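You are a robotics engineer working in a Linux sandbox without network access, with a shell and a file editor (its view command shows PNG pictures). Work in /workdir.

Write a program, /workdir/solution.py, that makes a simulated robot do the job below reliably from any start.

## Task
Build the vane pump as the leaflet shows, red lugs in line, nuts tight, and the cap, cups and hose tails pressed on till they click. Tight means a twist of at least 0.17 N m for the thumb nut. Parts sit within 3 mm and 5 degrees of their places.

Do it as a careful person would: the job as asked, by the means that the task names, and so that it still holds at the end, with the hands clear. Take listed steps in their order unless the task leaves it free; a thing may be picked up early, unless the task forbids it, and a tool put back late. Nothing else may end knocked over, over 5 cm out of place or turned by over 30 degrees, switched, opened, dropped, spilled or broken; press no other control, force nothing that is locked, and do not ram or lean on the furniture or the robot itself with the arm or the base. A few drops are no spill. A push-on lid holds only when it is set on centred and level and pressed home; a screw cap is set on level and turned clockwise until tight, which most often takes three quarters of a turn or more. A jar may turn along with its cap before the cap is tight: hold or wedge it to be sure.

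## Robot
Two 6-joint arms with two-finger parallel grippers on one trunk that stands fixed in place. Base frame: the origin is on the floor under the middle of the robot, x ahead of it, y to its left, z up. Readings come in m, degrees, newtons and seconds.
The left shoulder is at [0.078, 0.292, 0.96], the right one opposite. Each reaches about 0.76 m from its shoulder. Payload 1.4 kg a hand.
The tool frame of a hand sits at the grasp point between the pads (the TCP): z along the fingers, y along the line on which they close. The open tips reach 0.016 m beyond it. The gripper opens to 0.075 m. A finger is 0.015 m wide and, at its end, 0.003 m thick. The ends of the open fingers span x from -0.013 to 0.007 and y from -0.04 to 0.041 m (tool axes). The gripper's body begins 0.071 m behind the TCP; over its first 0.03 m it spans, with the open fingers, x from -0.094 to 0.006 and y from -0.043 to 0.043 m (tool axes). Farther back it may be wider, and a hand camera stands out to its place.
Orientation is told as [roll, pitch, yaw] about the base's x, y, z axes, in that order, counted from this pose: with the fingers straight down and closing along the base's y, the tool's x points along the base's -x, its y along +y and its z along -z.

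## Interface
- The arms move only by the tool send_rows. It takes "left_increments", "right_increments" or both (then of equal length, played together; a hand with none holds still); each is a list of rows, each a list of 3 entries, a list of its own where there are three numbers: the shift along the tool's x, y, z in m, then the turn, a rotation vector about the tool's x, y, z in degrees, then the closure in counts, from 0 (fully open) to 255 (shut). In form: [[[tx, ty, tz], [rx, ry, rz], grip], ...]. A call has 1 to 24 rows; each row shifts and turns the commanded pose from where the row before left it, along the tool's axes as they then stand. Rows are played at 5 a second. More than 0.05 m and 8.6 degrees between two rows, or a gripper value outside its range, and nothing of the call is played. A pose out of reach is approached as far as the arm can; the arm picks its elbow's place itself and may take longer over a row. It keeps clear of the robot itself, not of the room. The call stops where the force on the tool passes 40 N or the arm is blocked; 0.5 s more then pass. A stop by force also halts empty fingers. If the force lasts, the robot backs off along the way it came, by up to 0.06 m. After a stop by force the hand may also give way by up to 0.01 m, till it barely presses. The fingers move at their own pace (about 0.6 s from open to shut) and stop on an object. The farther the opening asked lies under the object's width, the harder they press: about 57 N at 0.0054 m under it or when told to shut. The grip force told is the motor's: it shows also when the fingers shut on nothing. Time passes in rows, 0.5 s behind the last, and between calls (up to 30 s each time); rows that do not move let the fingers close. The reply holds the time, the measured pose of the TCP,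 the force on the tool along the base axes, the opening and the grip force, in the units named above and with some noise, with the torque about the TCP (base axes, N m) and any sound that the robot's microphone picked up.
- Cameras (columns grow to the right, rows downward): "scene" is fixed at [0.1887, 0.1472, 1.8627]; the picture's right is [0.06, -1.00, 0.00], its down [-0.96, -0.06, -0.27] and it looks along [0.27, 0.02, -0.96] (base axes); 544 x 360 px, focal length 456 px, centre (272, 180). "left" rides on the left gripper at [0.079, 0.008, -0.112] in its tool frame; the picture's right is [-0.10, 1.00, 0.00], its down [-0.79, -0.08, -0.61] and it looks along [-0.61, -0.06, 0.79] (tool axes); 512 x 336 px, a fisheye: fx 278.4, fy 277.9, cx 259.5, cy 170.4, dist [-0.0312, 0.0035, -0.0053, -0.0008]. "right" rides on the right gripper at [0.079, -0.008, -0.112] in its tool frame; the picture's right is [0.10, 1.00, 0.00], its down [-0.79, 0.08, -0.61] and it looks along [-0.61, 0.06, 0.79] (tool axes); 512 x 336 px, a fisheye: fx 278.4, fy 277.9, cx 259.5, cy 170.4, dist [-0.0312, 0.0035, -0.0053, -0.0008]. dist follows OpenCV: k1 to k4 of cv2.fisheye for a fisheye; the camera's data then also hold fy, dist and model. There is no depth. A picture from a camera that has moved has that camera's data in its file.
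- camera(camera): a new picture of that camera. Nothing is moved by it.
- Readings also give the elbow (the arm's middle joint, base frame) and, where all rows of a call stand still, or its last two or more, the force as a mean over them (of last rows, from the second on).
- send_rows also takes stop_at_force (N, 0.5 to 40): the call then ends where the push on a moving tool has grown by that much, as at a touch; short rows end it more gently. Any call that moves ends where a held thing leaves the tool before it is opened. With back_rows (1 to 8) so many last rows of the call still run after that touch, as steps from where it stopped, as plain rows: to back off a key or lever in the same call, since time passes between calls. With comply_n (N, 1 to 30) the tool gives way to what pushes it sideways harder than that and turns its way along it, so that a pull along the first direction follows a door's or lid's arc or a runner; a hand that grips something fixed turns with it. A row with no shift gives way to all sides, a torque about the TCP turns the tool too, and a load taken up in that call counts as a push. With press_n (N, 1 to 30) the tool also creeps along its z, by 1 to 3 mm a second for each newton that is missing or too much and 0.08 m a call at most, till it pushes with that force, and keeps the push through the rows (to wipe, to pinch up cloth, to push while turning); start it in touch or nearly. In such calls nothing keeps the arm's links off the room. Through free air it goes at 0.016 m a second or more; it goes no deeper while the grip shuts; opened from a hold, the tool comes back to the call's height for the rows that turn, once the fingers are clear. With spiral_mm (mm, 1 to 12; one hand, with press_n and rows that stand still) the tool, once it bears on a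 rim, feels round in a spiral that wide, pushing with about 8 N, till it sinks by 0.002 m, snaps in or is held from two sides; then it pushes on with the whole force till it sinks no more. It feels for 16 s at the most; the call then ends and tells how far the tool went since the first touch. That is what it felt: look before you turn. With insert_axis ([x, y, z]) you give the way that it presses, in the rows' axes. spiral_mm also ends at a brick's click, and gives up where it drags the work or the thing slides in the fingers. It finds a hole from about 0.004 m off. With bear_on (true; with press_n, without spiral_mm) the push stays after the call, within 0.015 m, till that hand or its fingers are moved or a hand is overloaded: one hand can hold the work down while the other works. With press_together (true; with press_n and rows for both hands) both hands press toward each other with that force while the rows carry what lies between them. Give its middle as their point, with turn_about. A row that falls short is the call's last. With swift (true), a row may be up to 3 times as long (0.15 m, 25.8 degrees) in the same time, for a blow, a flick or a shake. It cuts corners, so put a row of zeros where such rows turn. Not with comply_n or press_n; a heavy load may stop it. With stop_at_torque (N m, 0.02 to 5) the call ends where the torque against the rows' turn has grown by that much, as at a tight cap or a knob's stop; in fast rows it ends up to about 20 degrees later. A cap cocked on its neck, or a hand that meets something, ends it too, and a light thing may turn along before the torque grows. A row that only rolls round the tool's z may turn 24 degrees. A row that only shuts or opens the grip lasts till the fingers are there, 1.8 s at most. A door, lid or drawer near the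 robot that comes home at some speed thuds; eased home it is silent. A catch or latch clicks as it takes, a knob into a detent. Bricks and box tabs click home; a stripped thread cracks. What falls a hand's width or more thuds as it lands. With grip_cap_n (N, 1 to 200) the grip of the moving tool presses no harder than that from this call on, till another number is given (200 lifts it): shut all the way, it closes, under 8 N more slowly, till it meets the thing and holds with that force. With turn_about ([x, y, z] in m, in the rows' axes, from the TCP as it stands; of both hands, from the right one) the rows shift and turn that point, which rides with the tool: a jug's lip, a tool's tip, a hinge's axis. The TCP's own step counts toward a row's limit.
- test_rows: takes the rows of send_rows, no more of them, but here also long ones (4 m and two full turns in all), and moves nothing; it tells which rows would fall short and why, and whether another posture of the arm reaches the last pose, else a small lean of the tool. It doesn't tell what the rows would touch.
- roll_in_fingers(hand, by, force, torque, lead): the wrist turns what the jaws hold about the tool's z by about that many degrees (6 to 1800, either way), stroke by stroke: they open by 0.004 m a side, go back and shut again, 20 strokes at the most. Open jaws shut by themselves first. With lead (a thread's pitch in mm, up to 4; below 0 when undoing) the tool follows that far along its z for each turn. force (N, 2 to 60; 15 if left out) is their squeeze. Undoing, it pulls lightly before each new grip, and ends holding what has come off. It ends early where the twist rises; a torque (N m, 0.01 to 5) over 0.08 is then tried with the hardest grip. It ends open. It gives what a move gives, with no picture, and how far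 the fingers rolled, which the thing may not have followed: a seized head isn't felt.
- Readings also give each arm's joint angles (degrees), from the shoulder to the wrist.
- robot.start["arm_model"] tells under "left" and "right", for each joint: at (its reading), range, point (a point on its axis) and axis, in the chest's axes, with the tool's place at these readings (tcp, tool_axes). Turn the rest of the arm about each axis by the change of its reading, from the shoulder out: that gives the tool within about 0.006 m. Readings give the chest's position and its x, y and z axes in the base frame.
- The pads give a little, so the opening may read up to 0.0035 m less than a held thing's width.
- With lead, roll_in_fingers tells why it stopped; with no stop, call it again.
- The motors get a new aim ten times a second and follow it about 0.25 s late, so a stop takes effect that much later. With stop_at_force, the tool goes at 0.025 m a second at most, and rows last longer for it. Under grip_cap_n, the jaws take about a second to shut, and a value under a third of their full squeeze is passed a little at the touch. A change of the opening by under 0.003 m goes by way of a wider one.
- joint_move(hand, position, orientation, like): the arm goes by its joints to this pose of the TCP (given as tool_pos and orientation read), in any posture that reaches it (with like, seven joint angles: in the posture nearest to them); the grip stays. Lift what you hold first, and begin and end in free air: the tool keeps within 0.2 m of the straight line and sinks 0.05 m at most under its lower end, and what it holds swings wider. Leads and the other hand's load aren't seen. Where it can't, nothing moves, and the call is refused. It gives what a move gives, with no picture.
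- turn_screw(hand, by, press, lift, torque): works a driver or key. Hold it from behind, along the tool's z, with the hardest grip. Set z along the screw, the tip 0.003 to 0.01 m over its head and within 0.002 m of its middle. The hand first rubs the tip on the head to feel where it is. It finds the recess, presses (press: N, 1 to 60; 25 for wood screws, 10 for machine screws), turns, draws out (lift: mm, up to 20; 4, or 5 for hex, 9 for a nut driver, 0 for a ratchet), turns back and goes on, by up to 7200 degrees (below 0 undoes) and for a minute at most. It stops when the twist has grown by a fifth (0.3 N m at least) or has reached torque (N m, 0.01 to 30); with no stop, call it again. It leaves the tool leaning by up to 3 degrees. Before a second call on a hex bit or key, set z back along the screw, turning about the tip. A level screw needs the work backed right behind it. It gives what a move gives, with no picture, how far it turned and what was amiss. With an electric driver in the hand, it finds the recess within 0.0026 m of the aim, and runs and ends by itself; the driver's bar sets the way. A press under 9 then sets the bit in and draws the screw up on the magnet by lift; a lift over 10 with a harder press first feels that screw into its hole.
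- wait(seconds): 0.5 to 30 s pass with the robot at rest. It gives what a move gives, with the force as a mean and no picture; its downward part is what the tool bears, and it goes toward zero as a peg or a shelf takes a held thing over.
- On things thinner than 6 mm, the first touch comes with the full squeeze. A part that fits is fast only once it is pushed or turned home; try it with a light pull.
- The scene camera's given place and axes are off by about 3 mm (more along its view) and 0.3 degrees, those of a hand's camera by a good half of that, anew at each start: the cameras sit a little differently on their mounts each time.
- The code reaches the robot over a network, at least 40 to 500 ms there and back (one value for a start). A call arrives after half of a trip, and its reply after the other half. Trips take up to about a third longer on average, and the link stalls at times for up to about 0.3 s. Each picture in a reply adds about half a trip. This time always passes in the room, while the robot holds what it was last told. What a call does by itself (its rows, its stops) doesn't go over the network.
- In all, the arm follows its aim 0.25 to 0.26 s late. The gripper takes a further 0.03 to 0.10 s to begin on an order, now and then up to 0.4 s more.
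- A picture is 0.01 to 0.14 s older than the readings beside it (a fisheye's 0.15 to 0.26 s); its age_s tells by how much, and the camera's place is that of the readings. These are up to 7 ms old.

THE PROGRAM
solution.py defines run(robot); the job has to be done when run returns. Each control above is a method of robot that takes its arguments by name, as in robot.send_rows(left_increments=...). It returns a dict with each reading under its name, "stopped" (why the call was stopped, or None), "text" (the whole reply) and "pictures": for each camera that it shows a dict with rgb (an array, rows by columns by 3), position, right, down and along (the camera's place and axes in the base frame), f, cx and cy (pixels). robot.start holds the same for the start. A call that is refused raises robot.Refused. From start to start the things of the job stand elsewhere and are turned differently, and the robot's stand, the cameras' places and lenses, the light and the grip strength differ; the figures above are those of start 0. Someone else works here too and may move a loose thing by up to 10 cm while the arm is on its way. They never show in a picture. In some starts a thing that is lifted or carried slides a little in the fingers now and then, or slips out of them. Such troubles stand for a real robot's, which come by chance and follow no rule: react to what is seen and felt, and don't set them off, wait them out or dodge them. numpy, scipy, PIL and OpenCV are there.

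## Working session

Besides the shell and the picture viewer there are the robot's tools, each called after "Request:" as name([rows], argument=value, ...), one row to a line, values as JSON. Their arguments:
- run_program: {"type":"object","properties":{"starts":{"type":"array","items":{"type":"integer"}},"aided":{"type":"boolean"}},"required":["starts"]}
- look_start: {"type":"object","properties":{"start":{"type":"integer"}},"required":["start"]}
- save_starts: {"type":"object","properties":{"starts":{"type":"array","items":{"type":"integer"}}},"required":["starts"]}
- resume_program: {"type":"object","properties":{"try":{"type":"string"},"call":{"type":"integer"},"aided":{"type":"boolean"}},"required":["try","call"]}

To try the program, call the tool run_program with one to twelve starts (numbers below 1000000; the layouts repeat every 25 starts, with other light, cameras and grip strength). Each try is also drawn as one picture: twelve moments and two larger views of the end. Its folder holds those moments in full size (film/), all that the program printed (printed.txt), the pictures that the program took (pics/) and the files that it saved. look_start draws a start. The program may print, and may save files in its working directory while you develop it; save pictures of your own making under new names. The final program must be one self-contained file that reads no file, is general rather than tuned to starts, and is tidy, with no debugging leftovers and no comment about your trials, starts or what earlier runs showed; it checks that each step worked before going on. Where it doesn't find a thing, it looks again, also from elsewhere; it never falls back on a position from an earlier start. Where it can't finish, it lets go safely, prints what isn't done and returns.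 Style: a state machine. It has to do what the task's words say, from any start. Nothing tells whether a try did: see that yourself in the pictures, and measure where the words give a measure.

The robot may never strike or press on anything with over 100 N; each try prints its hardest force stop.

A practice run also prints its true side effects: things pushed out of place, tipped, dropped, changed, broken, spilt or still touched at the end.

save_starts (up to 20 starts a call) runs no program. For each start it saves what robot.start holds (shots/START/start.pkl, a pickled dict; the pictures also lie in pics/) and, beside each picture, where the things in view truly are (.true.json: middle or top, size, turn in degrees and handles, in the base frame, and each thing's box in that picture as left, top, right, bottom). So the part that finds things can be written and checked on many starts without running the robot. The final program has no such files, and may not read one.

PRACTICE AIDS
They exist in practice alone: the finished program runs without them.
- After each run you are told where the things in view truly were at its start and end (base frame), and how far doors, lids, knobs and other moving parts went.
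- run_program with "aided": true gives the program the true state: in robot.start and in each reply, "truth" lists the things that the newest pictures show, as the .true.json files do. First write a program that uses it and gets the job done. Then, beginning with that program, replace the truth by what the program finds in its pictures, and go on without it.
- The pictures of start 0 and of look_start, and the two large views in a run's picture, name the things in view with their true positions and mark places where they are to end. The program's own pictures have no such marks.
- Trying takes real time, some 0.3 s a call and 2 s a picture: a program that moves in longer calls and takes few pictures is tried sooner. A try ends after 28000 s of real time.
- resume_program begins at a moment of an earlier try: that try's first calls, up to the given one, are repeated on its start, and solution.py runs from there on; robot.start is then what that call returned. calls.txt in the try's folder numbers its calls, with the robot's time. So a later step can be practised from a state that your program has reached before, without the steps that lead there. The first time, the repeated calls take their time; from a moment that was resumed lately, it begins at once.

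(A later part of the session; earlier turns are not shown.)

Request:
run_program(starts=[25,26,29,41,47,48,31,32,33,37,39,45], aided=true)

```text
start 25: the program ran to its end; ended at 1729 s after 809 calls; force stops 0; side effects: none; picture: runs/045_start25/film.png
truly, at the start (base frame, m): slotted rotor middle [0.38, 0.406, 0.755], turned 87.0 degrees; cylinder ring middle [0.573, 0.311, 0.755], turned 90.0 degrees; end plate middle [0.614, 0.49, 0.75], turned 84.0 degrees; carbon vane middle [0.509, 0.499, 0.763], turned -24.0 degrees; carbon vane middle [0.496, 0.47, 0.763], turned -24.0 degrees; carbon vane middle [0.483, 0.44, 0.763], turned -24.0 degrees; carbon vane middle [0.471, 0.411, 0.763], turned -24.0 degrees; dowel pin middle [0.328, -0.127, 0.754], turned 2.0 degrees; dowel pin middle [0.618, -0.174, 0.754], turned -110.0 degrees; ball bearing middle [0.696, -0.121, 0.744], turned -163.0 degrees; felt filter middle [0.398, 0.053, 0.753], turned -117.0 degrees; felt filter middle [0.691, -0.173, 0.753], turned -151.0 degrees; thumb nut middle [0.525, -0.23, 0.751], turned -92.0 degrees; thumb nut middle [0.557, -0.158, 0.752], turned -34.0 degrees; thumb nut middle [0.473, -0.068, 0.769], turned 138.0 degrees; blue hose tail middle [0.453, 0.116, 0.761], turned -90.0 degrees
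truly, at the end (base frame, m): cylinder ring middle [0.547, 0.095, 0.807], turned -90.0 degrees; end plate middle [0.547, 0.095, 0.832], turned -91.0 degrees; ball bearing middle [0.547, 0.095, 0.841], turned -117.0 degrees; felt filter middle [0.398, 0.053, 0.753], turned -117.0 degrees; felt filter middle [0.691, -0.173, 0.753], turned -151.0 degrees; thumb nut middle [0.53, 0.059, 0.842], turned -62.0 degrees; thumb nut middle [0.53, 0.131, 0.842], turned -12.0 degrees; thumb nut middle [0.592, 0.095, 0.842], turned 159.0 degrees; blue hose tail middle [0.453, 0.116, 0.761], turned -90.0 degrees; red hose tail middle [0.724, -0.227, 0.761], turned 147.0 degrees; bearing cap middle [0.579, -0.326, 0.757], turned 98.0 degrees; filter cup middle [0.466, -0.328, 0.76], turned 162.0 degrees; filter cup middle [0.354, 0.119, 0.76], turned -150.0 degrees; vane rack middle [0.49, 0.456, 0.748], turned -114.0 degrees; knurled nut middle [0.447, 0.595, 0.75], turned -90.0 degrees; parts board middle [0.467, -0.16, 0.753], turned -90.0 degrees
fitted 12 calls 809 real 2206

start 26: the program ran to its end; ended at 1000 s after 533 calls; force stops 8, the hardest at 40 N; side effects: none; picture: runs/045_start26/film.png
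truly, at the start (base frame, m): slotted rotor middle [0.558, 0.374, 0.755], turned 88.0 degrees; cylinder ring middle [0.593, 0.244, 0.755], turned 16.0 degrees; end plate middle [0.8, 0.329, 0.75], turned 80.0 degrees; carbon vane middle [0.44, 0.424, 0.763], turned -19.0 degrees; carbon vane middle [0.429, 0.394, 0.763], turned -19.0 degrees; carbon vane middle [0.419, 0.364, 0.763], turned -19.0 degrees; carbon vane middle [0.408, 0.334, 0.763], turned -19.0 degrees; dowel pin middle [0.684, -0.219, 0.754], turned -30.0 degrees; ball bearing middle [0.555, -0.12, 0.744], turned -76.0 degrees; felt filter middle [0.391, 0.062, 0.753], turned 162.0 degrees; felt filter middle [0.586, -0.205, 0.753], turned -99.0 degrees; thumb nut middle [0.387, -0.236, 0.752], turned 112.0 degrees; thumb nut middle [0.395, 0.12, 0.752], turned -80.0 degrees; thumb nut middle [0.392, -0.308, 0.752], turned 161.0 degrees; blue hose tail middle [0.558, -0.352, 0.761], turned 70.0 degrees; red hose tail middle [0.447, 0.084, 0.761], turned 15.0 degrees
truly, at the end (base frame, m): slotted rotor middle [0.547, 0.045, 0.807], turned 4.0 degrees; cylinder ring middle [0.547, 0.045, 0.807], turned -90.0 degrees; end plate middle [0.804, 0.33, 0.75], turned 82.0 degrees; carbon vane middle [0.524, 0.039, 0.824], turned -80.0 degrees; ball bearing middle [0.555, -0.12, 0.744], turned -76.0 degrees; felt filter middle [0.391, 0.062, 0.753], turned 162.0 degrees; felt filter middle [0.586, -0.205, 0.753], turned -99.0 degrees; thumb nut middle [0.387, -0.236, 0.752], turned 112.0 degrees; thumb nut middle [0.395, 0.12, 0.752], turned -80.0 degrees; thumb nut middle [0.392, -0.308, 0.752], turned 161.0 degrees; blue hose tail middle [0.558, -0.352, 0.761], turned 70.0 degrees; red hose tail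 middle [0.447, 0.084, 0.761], turned 15.0 degrees; bearing cap middle [0.363, -0.009, 0.757], turned 7.0 degrees; filter cup middle [0.679, 0.111, 0.76], turned -26.0 degrees; filter cup middle [0.649, 0.05, 0.76], turned -175.0 degrees; vane rack middle [0.423, 0.378, 0.748], turned -109.0 degrees
fitted 8 calls 533 real 1074

start 29: the program ran to its end; ended at 781 s after 376 calls; force stops 0; side effects: none; picture: runs/045_start29/film.png
truly, at the start (base frame, m): slotted rotor middle [0.355, 0.185, 0.755], turned -174.0 degrees; cylinder ring middle [0.639, 0.183, 0.755], turned -111.0 degrees; end plate middle [0.668, 0.337, 0.75], turned 171.0 degrees; carbon vane middle [0.466, 0.271, 0.763], turned 17.0 degrees; carbon vane middle [0.475, 0.24, 0.763], turned 17.0 degrees; carbon vane middle [0.485, 0.21, 0.763], turned 17.0 degrees; carbon vane middle [0.494, 0.179, 0.763], turned 17.0 degrees; dowel pin middle [0.429, -0.139, 0.754], turned 84.0 degrees; ball bearing middle [0.35, -0.342, 0.744], turned 58.0 degrees; felt filter middle [0.62, -0.394, 0.753], turned -137.0 degrees; felt filter middle [0.703, -0.12, 0.753], turned -61.0 degrees; thumb nut middle [0.365, -0.273, 0.752], turned -146.0 degrees; thumb nut middle [0.402, -0.186, 0.752], turned -33.0 degrees; thumb nut middle [0.705, -0.347, 0.752], turned 47.0 degrees; blue hose tail middle [0.498, -0.475, 0.75], turned 5.0 degrees; red hose tail middle [0.455, -0.461, 0.761], turned -93.0 degrees
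truly, at the end (base frame, m): slotted rotor middle [0.547, -0.055, 0.807], turned 179.0 degrees; cylinder ring middle [0.547, -0.055, 0.807], turned -90.0 degrees; end plate middle [0.668, 0.337, 0.75], turned 171.0 degrees; carbon vane middle [0.366, -0.084, 0.755], turned 45.0 degrees; ball bearing middle [0.35, -0.342, 0.744], turned 58.0 degrees; felt filter middle [0.62, -0.394, 0.753], turned -137.0 degrees; felt filter middle [0.703, -0.12, 0.753], turned -61.0 degrees; thumb nut middle [0.365, -0.273, 0.752], turned -146.0 degrees; thumb nut middle [0.402, -0.186, 0.752], turned -33.0 degrees; thumb nut middle [0.705, -0.347, 0.752], turned 47.0 degrees; blue hose tail middle [0.498, -0.475, 0.75], turned 5.0 degrees; red hose tail middle [0.455, -0.461, 0.761], turned -93.0 degrees; bearing cap middle [0.395, 0.007, 0.757], turned -143.0 degrees; filter cup middle [0.598, -0.259, 0.76], turned -33.0 degrees; filter cup middle [0.719, -0.43, 0.76], turned 146.0 degrees; knurled nut middle [0.447, 0.445, 0.75], turned -90.0 degrees
fitted 7 calls 376 real 867

start 41: the program ran to its end; ended at 1688 s after 707 calls; force stops 0; side effects: none; picture: runs/045_start41/film.png
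truly, at the start (base frame, m): slotted rotor middle [0.418, 0.094, 0.755], turned 154.0 degrees; cylinder ring middle [0.588, 0.167, 0.755], turned -9.0 degrees; end plate middle [0.577, 0.32, 0.75], turned 25.0 degrees; carbon vane middle [0.353, 0.279, 0.763], turned 16.0 degrees; carbon vane middle [0.362, 0.248, 0.763], turned 16.0 degrees; carbon vane middle [0.371, 0.217, 0.763], turned 16.0 degrees; carbon vane middle [0.379, 0.186, 0.763], turned 16.0 degrees; ball bearing middle [0.677, -0.396, 0.744], turned -91.0 degrees; felt filter middle [0.343, -0.374, 0.753], turned 165.0 degrees; felt filter middle [0.778, -0.425, 0.753], turned -128.0 degrees; thumb nut middle [0.387, -0.292, 0.752], turned -78.0 degrees; thumb nut middle [0.401, -0.053, 0.752], turned 120.0 degrees; thumb nut middle [0.425, -0.243, 0.769], turned -112.0 degrees; blue hose tail middle [0.423, -0.131, 0.761], turned -59.0 degrees; red hose tail middle [0.58, -0.26, 0.761], turned -87.0 degrees; bearing cap middle [0.72, -0.244, 0.757], turned -174.0 degrees
truly, at the end (base frame, m): cylinder ring middle [0.547, -0.055, 0.807], turned -90.0 degrees; end plate middle [0.547, -0.055, 0.832], turned -90.0 degrees; ball bearing middle [0.547, -0.055, 0.841], turned -90.0 degrees; felt filter middle [0.343, -0.374, 0.753], turned 165.0 degrees; felt filter middle [0.778, -0.425, 0.753], turned -128.0 degrees; thumb nut middle [0.592, -0.055, 0.842], turned -55.0 degrees; thumb nut middle [0.53, -0.019, 0.842], turned 105.0 degrees; thumb nut middle [0.53, -0.091, 0.842], turned -99.0 degrees; blue hose tail middle [0.423, -0.131, 0.761], turned -59.0 degrees; red hose tail middle [0.58, -0.26, 0.761], turned -87.0 degrees; bearing cap middle [0.72, -0.244, 0.757], turned -174.0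 degrees; filter cup middle [0.622, -0.37, 0.76], turned 118.0 degrees; filter cup middle [0.648, -0.31, 0.76], turned -82.0 degrees; vane rack middle [0.366, 0.232, 0.748], turned -74.0 degrees; knurled nut middle [0.447, 0.445, 0.75], turned -90.0 degrees; parts board middle [0.46, -0.326, 0.753], turned -90.0 degrees
fitted 12 calls 707 real 2170

start 47: the program ran to its end; ended at 1527 s after 781 calls; force stops 0; side effects: none; picture: runs/045_start47/film.png
truly, at the start (base frame, m): slotted rotor middle [0.417, 0.218, 0.755], turned -109.0 degrees; cylinder ring middle [0.576, 0.307, 0.755], turned -89.0 degrees; end plate middle [0.668, 0.485, 0.75], turned -29.0 degrees; carbon vane middle [0.472, 0.486, 0.763], turned -24.0 degrees; carbon vane middle [0.459, 0.456, 0.763], turned -24.0 degrees; carbon vane middle [0.445, 0.427, 0.763], turned -24.0 degrees; carbon vane middle [0.432, 0.398, 0.763], turned -24.0 degrees; dowel pin middle [0.641, -0.168, 0.754], turned 90.0 degrees; ball bearing middle [0.349, 0.023, 0.744], turned -103.0 degrees; felt filter middle [0.696, 0.086, 0.753], turned -85.0 degrees; felt filter middle [0.705, -0.279, 0.753], turned 173.0 degrees; thumb nut middle [0.678, 0.019, 0.752], turned -132.0 degrees; thumb nut middle [0.46, -0.293, 0.752], turned -65.0 degrees; thumb nut middle [0.395, -0.051, 0.752], turned 95.0 degrees; blue hose tail middle [0.358, 0.071, 0.761], turned 123.0 degrees; red hose tail middle [0.427, 0.021, 0.761], turned 145.0 degrees
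truly, at the end (base frame, m): cylinder ring middle [0.55, 0.092, 0.807], turned -83.0 degrees; end plate middle [0.55, 0.092, 0.832], turned -83.0 degrees; ball bearing middle [0.349, 0.023, 0.744], turned -103.0 degrees; felt filter middle [0.696, 0.086, 0.753], turned -85.0 degrees; felt filter middle [0.705, -0.279, 0.753], turned 173.0 degrees; thumb nut middle [0.365, 0.307, 0.752], turned -74.0 degrees; thumb nut middle [0.529, 0.126, 0.842], turned -13.0 degrees; thumb nut middle [0.595, 0.098, 0.842], turned 129.0 degrees; blue hose tail middle [0.358, 0.071, 0.761], turned 123.0 degrees; red hose tail middle [0.427, 0.021, 0.761], turned 145.0 degrees; bearing cap middle [0.358, -0.126, 0.757], turned -128.0 degrees; filter cup middle [0.571, -0.253, 0.76], turned 45.0 degrees; filter cup middle [0.585, -0.13, 0.76], turned -77.0 degrees; vane rack middle [0.452, 0.442, 0.748], turned -114.0 degrees; knurled nut middle [0.447, 0.595, 0.75], turned -90.0 degrees; parts board middle [0.467, -0.16, 0.753], turned -90.0 degrees
fitted 11 calls 781 real 1954

start 48: the program ran to its end; ended at 1952 s after 822 calls; force stops 0; side effects: none; picture: runs/045_start48/film.png
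truly, at the start (base frame, m): slotted rotor middle [0.319, 0.173, 0.755], turned -5.0 degrees; cylinder ring middle [0.504, 0.204, 0.755], turned 86.0 degrees; end plate middle [0.662, 0.345, 0.75], turned -47.0 degrees; carbon vane middle [0.507, 0.4, 0.763], turned -38.0 degrees; carbon vane middle [0.487, 0.375, 0.763], turned -38.0 degrees; carbon vane middle [0.467, 0.35, 0.763], turned -38.0 degrees; carbon vane middle [0.448, 0.325, 0.763], turned -38.0 degrees; dowel pin middle [0.365, 0.078, 0.754], turned -177.0 degrees; dowel pin middle [0.517, -0.315, 0.754], turned 128.0 degrees; ball bearing middle [0.306, -0.064, 0.744], turned -156.0 degrees; felt filter middle [0.606, -0.452, 0.753], turned 23.0 degrees; felt filter middle [0.302, -0.118, 0.753], turned -171.0 degrees; thumb nut middle [0.475, -0.168, 0.752], turned 172.0 degrees; thumb nut middle [0.393, -0.108, 0.752], turned 0.0 degrees; thumb nut middle [0.437, -0.417, 0.752], turned 80.0 degrees; blue hose tail middle [0.379, -0.028, 0.761], turned -96.0 degrees
truly, at the end (base frame, m): cylinder ring middle [0.497, -0.005, 0.807], turned -90.0 degrees; end plate middle [0.497, -0.005, 0.832], turned -90.0 degrees; ball bearing middle [0.497, -0.005, 0.841], turned -127.0 degrees; felt filter middle [0.606, -0.452, 0.753], turned 23.0 degrees; felt filter middle [0.302, -0.118, 0.753], turned -171.0 degrees; thumb nut middle [0.48, 0.031, 0.842], turned -170.0 degrees; thumb nut middle [0.48, -0.041, 0.842], turned 48.0 degrees; thumb nut middle [0.542, -0.005, 0.842], turned 112.0 degrees; blue hose tail middle [0.379, -0.028, 0.761], turned -96.0 degrees; red hose tail middle [0.624, -0.197, 0.761], turned -145.0 degrees; bearing cap middle [0.555, -0.208, 0.757], turned -15.0 degrees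; filter cup middle [0.606, -0.11, 0.76], turned 134.0 degrees; filter cup middle [0.629, -0.267, 0.76], turned -91.0 degrees; knurled nut middle [0.397, 0.495, 0.75], turned -90.0 degrees; parts board middle [0.417, -0.26, 0.753], turned -90.0 degrees; vane rack middle [0.475, 0.361, 0.748], turned -128.0 degrees
fitted 12 calls 822 real 2284

start 31: the program ran to its end; ended at 1649 s after 819 calls; force stops 0; side effects: none; picture: runs/045_start31/film.png
truly, at the start (base frame, m): slotted rotor middle [0.573, 0.425, 0.755], turned 15.0 degrees; cylinder ring middle [0.598, 0.294, 0.755], turned -99.0 degrees; end plate middle [0.339, 0.367, 0.75], turned -29.0 degrees; carbon vane middle [0.454, 0.419, 0.763], turned -6.0 degrees; carbon vane middle [0.451, 0.387, 0.763], turned -6.0 degrees; carbon vane middle [0.448, 0.355, 0.763], turned -6.0 degrees; carbon vane middle [0.445, 0.324, 0.763], turned -6.0 degrees; dowel pin middle [0.384, -0.015, 0.754], turned -88.0 degrees; dowel pin middle [0.429, -0.066, 0.754], turned 88.0 degrees; ball bearing middle [0.715, -0.25, 0.744], turned 84.0 degrees; felt filter middle [0.437, 0.079, 0.753], turned -46.0 degrees; felt filter middle [0.346, -0.33, 0.753], turned 43.0 degrees; thumb nut middle [0.358, -0.162, 0.752], turned 130.0 degrees; thumb nut middle [0.367, -0.256, 0.752], turned -41.0 degrees; thumb nut middle [0.465, -0.36, 0.752], turned -170.0 degrees; blue hose tail middle [0.654, -0.064, 0.761], turned -161.0 degrees
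truly, at the end (base frame, m): cylinder ring middle [0.547, 0.045, 0.807], turned -90.0 degrees; end plate middle [0.548, 0.045, 0.832], turned -90.0 degrees; ball bearing middle [0.547, 0.045, 0.841], turned 114.0 degrees; felt filter middle [0.437, 0.079, 0.753], turned -46.0 degrees; felt filter middle [0.346, -0.33, 0.753], turned 43.0 degrees; thumb nut middle [0.53, 0.081, 0.842], turned 151.0 degrees; thumb nut middle [0.53, 0.009, 0.842], turned -18.0 degrees; thumb nut middle [0.592, 0.045, 0.842], turned -132.0 degrees; blue hose tail middle [0.654, -0.064, 0.761], turned -161.0 degrees; red hose tail middle [0.538, -0.376, 0.761], turned 140.0 degrees; bearing cap middle [0.597, -0.222, 0.757], turned 70.0 degrees; filter cup middle [0.668, 0.131, 0.76], turned 106.0 degrees; filter cup middle [0.614, -0.318, 0.76], turned 164.0 degrees; vane rack middle [0.451, 0.378, 0.748], turned -97.0 degrees; knurled nut middle [0.447, 0.545, 0.75], turned -90.0 degrees; parts board middle [0.467, -0.21, 0.753], turned -90.0 degrees
fitted 12 calls 819 real 2142

start 32: the program ran to its end; ended at 445 s after 203 calls; force stops 0; side effects: none; picture: runs/045_start32/film.png
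truly, at the start (base frame, m): slotted rotor middle [0.413, 0.169, 0.755], turned 88.0 degrees; cylinder ring middle [0.573, 0.182, 0.755], turned 89.0 degrees; end plate middle [0.517, 0.352, 0.75], turned 126.0 degrees; carbon vane middle [0.389, 0.35, 0.763], turned -22.0 degrees; carbon vane middle [0.377, 0.32, 0.763], turned -22.0 degrees; carbon vane middle [0.365, 0.29, 0.763], turned -22.0 degrees; carbon vane middle [0.353, 0.261, 0.763], turned -22.0 degrees; dowel pin middle [0.516, -0.278, 0.754], turned 31.0 degrees; ball bearing middle [0.613, -0.144, 0.744], turned 7.0 degrees; felt filter middle [0.355, -0.118, 0.753], turned -31.0 degrees; felt filter middle [0.657, -0.374, 0.753], turned -53.0 degrees; thumb nut middle [0.381, -0.033, 0.752], turned -33.0 degrees; thumb nut middle [0.354, 0.066, 0.752], turned 95.0 degrees; thumb nut middle [0.442, -0.211, 0.769], turned -167.0 degrees; blue hose tail middle [0.706, -0.332, 0.761], turned 69.0 degrees; red hose tail middle [0.401, -0.425, 0.761], turned 0.0 degrees
truly, at the end (base frame, m): slotted rotor middle [0.413, 0.169, 0.755], turned 88.0 degrees; cylinder ring middle [0.573, 0.182, 0.755], turned 89.0 degrees; end plate middle [0.517, 0.352, 0.75], turned 126.0 degrees; carbon vane middle [0.389, 0.35, 0.763], turned -22.0 degrees; carbon vane middle [0.377, 0.32, 0.763], turned -22.0 degrees; carbon vane middle [0.365, 0.29, 0.763], turned -22.0 degrees; carbon vane middle [0.353, 0.261, 0.763], turned -22.0 degrees; dowel pin middle [0.65, -0.142, 0.754], turned -161.0 degrees; dowel pin middle [0.521, 0.031, 0.794], turned 30.0 degrees; ball bearing middle [0.613, -0.144, 0.744], turned 7.0 degrees; felt filter middle [0.355, -0.118, 0.753], turned -31.0 degrees; felt filter middle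 [0.657, -0.374, 0.753], turned -53.0 degrees; thumb nut middle [0.381, -0.033, 0.752], turned -33.0 degrees; thumb nut middle [0.354, 0.066, 0.752], turned 95.0 degrees; thumb nut middle [0.442, -0.211, 0.769], turned -167.0 degrees; blue hose tail middle [0.706, -0.332, 0.761], turned 69.0 degrees
fitted 1 calls 203 real 630

start 33: the program ran to its end; ended at 814 s after 503 calls; force stops 0; side effects: none; picture: runs/045_start33/film.png
truly, at the start (base frame, m): slotted rotor middle [0.29, 0.149, 0.755], turned -122.0 degrees; cylinder ring middle [0.506, 0.204, 0.755], turned 42.0 degrees; end plate middle [0.534, 0.39, 0.75], turned 58.0 degrees; carbon vane middle [0.314, 0.379, 0.763], turned 19.0 degrees; carbon vane middle [0.324, 0.349, 0.763], turned 19.0 degrees; carbon vane middle [0.335, 0.319, 0.763], turned 19.0 degrees; carbon vane middle [0.346, 0.288, 0.763], turned 19.0 degrees; dowel pin middle [0.615, 0.005, 0.754], turned -174.0 degrees; dowel pin middle [0.669, -0.3, 0.754], turned -12.0 degrees; ball bearing middle [0.28, -0.211, 0.744], turned 62.0 degrees; felt filter middle [0.338, 0.023, 0.753], turned 67.0 degrees; felt filter middle [0.595, -0.118, 0.753], turned 33.0 degrees; thumb nut middle [0.545, 0.089, 0.752], turned -124.0 degrees; thumb nut middle [0.429, -0.227, 0.752], turned -114.0 degrees; thumb nut middle [0.548, -0.313, 0.752], turned 117.0 degrees; blue hose tail middle [0.599, -0.252, 0.761], turned 88.0 degrees
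truly, at the end (base frame, m): slotted rotor middle [0.447, -0.005, 0.807], turned -89.0 degrees; cylinder ring middle [0.447, -0.004, 0.807], turned -90.0 degrees; end plate middle [0.534, 0.39, 0.75], turned 58.0 degrees; carbon vane middle [0.314, 0.095, 0.748], turned 131.0 degrees; ball bearing middle [0.28, -0.211, 0.744], turned 62.0 degrees; felt filter middle [0.338, 0.023, 0.753], turned 67.0 degrees; felt filter middle [0.595, -0.118, 0.753], turned 33.0 degrees; thumb nut middle [0.545, 0.089, 0.752], turned -124.0 degrees; thumb nut middle [0.429, -0.227, 0.752], turned -114.0 degrees; thumb nut middle [0.548, -0.313, 0.752], turned 117.0 degrees; blue hose tail middle [0.599, -0.252, 0.761], turned 88.0 degrees; red hose tail middle [0.279, -0.109, 0.761], turned -148.0 degrees; bearing cap middle [0.555, -0.434, 0.757], turned 122.0 degrees; filter cup middle [0.484, -0.292, 0.76], turned 100.0 degrees; filter cup middle [0.527, -0.186, 0.76], turned 48.0 degrees; vane rack middle [0.33, 0.333, 0.748], turned -71.0 degrees
fitted 5 calls 503 real 1160

start 37: the program ran to its end; ended at 1751 s after 771 calls; force stops 0; side effects: none; picture: runs/045_start37/film.png
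truly, at the start (base frame, m): slotted rotor middle [0.365, 0.248, 0.755], turned 78.0 degrees; cylinder ring middle [0.566, 0.303, 0.755], turned 159.0 degrees; end plate middle [0.572, 0.489, 0.75], turned -169.0 degrees; carbon vane middle [0.384, 0.472, 0.763], turned 6.0 degrees; carbon vane middle [0.388, 0.44, 0.763], turned 6.0 degrees; carbon vane middle [0.391, 0.408, 0.763], turned 6.0 degrees; carbon vane middle [0.394, 0.376, 0.763], turned 6.0 degrees; dowel pin middle [0.525, -0.2, 0.754], turned -108.0 degrees; ball bearing middle [0.756, -0.19, 0.744], turned 9.0 degrees; felt filter middle [0.33, -0.215, 0.753], turned 169.0 degrees; felt filter middle [0.62, -0.199, 0.753], turned -54.0 degrees; thumb nut middle [0.367, 0.095, 0.752], turned 8.0 degrees; thumb nut middle [0.551, -0.267, 0.752], turned -11.0 degrees; thumb nut middle [0.33, 0.053, 0.752], turned 80.0 degrees; blue hose tail middle [0.662, -0.267, 0.761], turned 80.0 degrees; red hose tail middle [0.499, -0.145, 0.761], turned -6.0 degrees
truly, at the end (base frame, m): cylinder ring middle [0.497, 0.095, 0.807], turned -90.0 degrees; end plate middle [0.497, 0.095, 0.832], turned -90.0 degrees; ball bearing middle [0.497, 0.095, 0.841], turned 23.0 degrees; felt filter middle [0.33, -0.215, 0.753], turned 169.0 degrees; felt filter middle [0.62, -0.199, 0.753], turned -54.0 degrees; thumb nut middle [0.48, 0.131, 0.842], turned 17.0 degrees; thumb nut middle [0.48, 0.059, 0.842], turned 36.0 degrees; thumb nut middle [0.542, 0.095, 0.842], turned 105.0 degrees; blue hose tail middle [0.662, -0.267, 0.761], turned 80.0 degrees; red hose tail middle [0.499, -0.145, 0.761], turned -6.0 degrees; bearing cap middle [0.609, -0.056, 0.757], turned -3.0 degrees; filter cup middle [0.328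, -0.073, 0.76], turned 154.0 degrees; filter cup middle [0.426, -0.32, 0.76], turned -161.0 degrees; vane rack middle [0.389, 0.424, 0.748], turned -84.0 degrees; knurled nut middle [0.397, 0.595, 0.75], turned -90.0 degrees; parts board middle [0.417, -0.16, 0.753], turned -90.0 degrees
fitted 12 calls 771 real 2133

start 39: the program ran to its end; ended at 1436 s after 629 calls; force stops 0; side effects: none; picture: runs/045_start39/film.png
truly, at the start (base frame, m): slotted rotor middle [0.619, 0.081, 0.755], turned -173.0 degrees; cylinder ring middle [0.53, 0.211, 0.755], turned -90.0 degrees; end plate middle [0.604, 0.345, 0.75], turned -20.0 degrees; carbon vane middle [0.358, 0.252, 0.763], turned 30.0 degrees; carbon vane middle [0.374, 0.225, 0.763], turned 30.0 degrees; carbon vane middle [0.391, 0.197, 0.763], turned 30.0 degrees; carbon vane middle [0.407, 0.17, 0.763], turned 30.0 degrees; dowel pin middle [0.523, -0.356, 0.758], turned 85.0 degrees; dowel pin middle [0.413, -0.148, 0.754], turned 39.0 degrees; ball bearing middle [0.344, 0.078, 0.744], turned 177.0 degrees; felt filter middle [0.613, -0.119, 0.753], turned 101.0 degrees; felt filter middle [0.607, -0.012, 0.753], turned -136.0 degrees; thumb nut middle [0.343, -0.065, 0.752], turned 67.0 degrees; thumb nut middle [0.545, -0.254, 0.769], turned -174.0 degrees; thumb nut middle [0.345, -0.386, 0.752], turned 30.0 degrees; blue hose tail middle [0.391, 0.034, 0.761], turned -88.0 degrees
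truly, at the end (base frame, m): cylinder ring middle [0.497, -0.005, 0.807], turned -90.0 degrees; end plate middle [0.498, -0.005, 0.832], turned -90.0 degrees; ball bearing middle [0.497, -0.005, 0.841], turned 87.0 degrees; felt filter middle [0.613, -0.119, 0.753], turned 101.0 degrees; felt filter middle [0.607, -0.012, 0.753], turned -136.0 degrees; thumb nut middle [0.542, -0.005, 0.842], turned 42.0 degrees; thumb nut middle [0.48, -0.041, 0.842], turned -158.0 degrees; thumb nut middle [0.48, 0.031, 0.842], turned 80.0 degrees; blue hose tail middle [0.391, 0.034, 0.761], turned -88.0 degrees; red hose tail middle [0.364, -0.22, 0.761], turned -139.0 degrees; bearing cap middle [0.672, -0.283, 0.757], turned -107.0 degrees; filter cup middle [0.363, -0.315, 0.76], turned 151.0 degrees; filter cup middle [0.778, -0.315, 0.76], turned -73.0 degrees; knurled nut middle [0.397, 0.495, 0.75], turned -90.0 degrees; vane rack middle [0.382, 0.212, 0.748], turned -60.0 degrees; knurled nut middle [0.462, 0.495, 0.75], turned -90.0 degrees
fitted 12 calls 629 real 1914

start 45: the program ran to its end; ended at 257 s after 141 calls; force stops 7, the hardest at 40 N; side effects: none; picture: runs/045_start45/film.png
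truly, at the start (base frame, m): slotted rotor middle [0.431, 0.186, 0.755], turned -7.0 degrees; cylinder ring middle [0.543, 0.207, 0.755], turned -90.0 degrees; end plate middle [0.577, 0.399, 0.75], turned 180.0 degrees; carbon vane middle [0.3, 0.327, 0.763], turned 27.0 degrees; carbon vane middle [0.315, 0.299, 0.763], turned 27.0 degrees; carbon vane middle [0.329, 0.27, 0.763], turned 27.0 degrees; carbon vane middle [0.344, 0.242, 0.763], turned 27.0 degrees; dowel pin middle [0.538, -0.241, 0.754], turned -80.0 degrees; dowel pin middle [0.278, -0.314, 0.754], turned -105.0 degrees; ball bearing middle [0.32, -0.028, 0.744], turned 12.0 degrees; felt filter middle [0.651, -0.152, 0.753], turned 162.0 degrees; felt filter middle [0.351, 0.025, 0.753], turned -24.0 degrees; thumb nut middle [0.53, -0.197, 0.752], turned -54.0 degrees; thumb nut middle [0.432, -0.227, 0.769], turned 24.0 degrees; thumb nut middle [0.293, -0.148, 0.752], turned -117.0 degrees; blue hose tail middle [0.657, -0.071, 0.761], turned 95.0 degrees
truly, at the end (base frame, m): slotted rotor middle [0.431, 0.186, 0.755], turned -7.0 degrees; cylinder ring middle [0.543, 0.207, 0.755], turned -90.0 degrees; end plate middle [0.577, 0.399, 0.75], turned 180.0 degrees; carbon vane middle [0.3, 0.327, 0.763], turned 27.0 degrees; carbon vane middle [0.315, 0.299, 0.763], turned 27.0 degrees; carbon vane middle [0.329, 0.27, 0.763], turned 27.0 degrees; carbon vane middle [0.344, 0.242, 0.763], turned 27.0 degrees; dowel pin middle [0.521, 0.031, 0.794], turned -69.0 degrees; dowel pin middle [0.278, -0.314, 0.754], turned -105.0 degrees; ball bearing middle [0.32, -0.028, 0.744], turned 12.0 degrees; felt filter middle [0.651, -0.152, 0.753], turned 162.0 degrees; felt filter middle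 [0.351, 0.025, 0.753], turned -24.0 degrees; thumb nut middle [0.53, -0.197, 0.752], turned -54.0 degrees; thumb nut middle [0.432, -0.227, 0.769], turned 24.0 degrees; thumb nut middle [0.293, -0.148, 0.752], turned -117.0 degrees; blue hose tail middle [0.657, -0.071, 0.761], turned 95.0 degrees
fitted 0 calls 141 real 363
```

```bash
cd /workdir; wc -l src/*.py; ls runs | tail -15
```

```text
    20 src/00_head.py
   421 src/10_geo.py
   363 src/20_arm.py
   179 src/30_parts.py
    37 src/35_seats.py
    96 src/40_cal.py
    69 src/45_find.py
   238 src/47_things.py
   245 src/50_plan.py
   313 src/60_hand.py
   359 src/70_job.py
    45 src/90_dbg.py
  2385 total
042_start3
043_start3
044_start3
045_start25
045_start26
045_start29
045_start31
045_start32
045_start33
045_start37
045_start39
045_start41
045_start45
045_start47
045_start48
```

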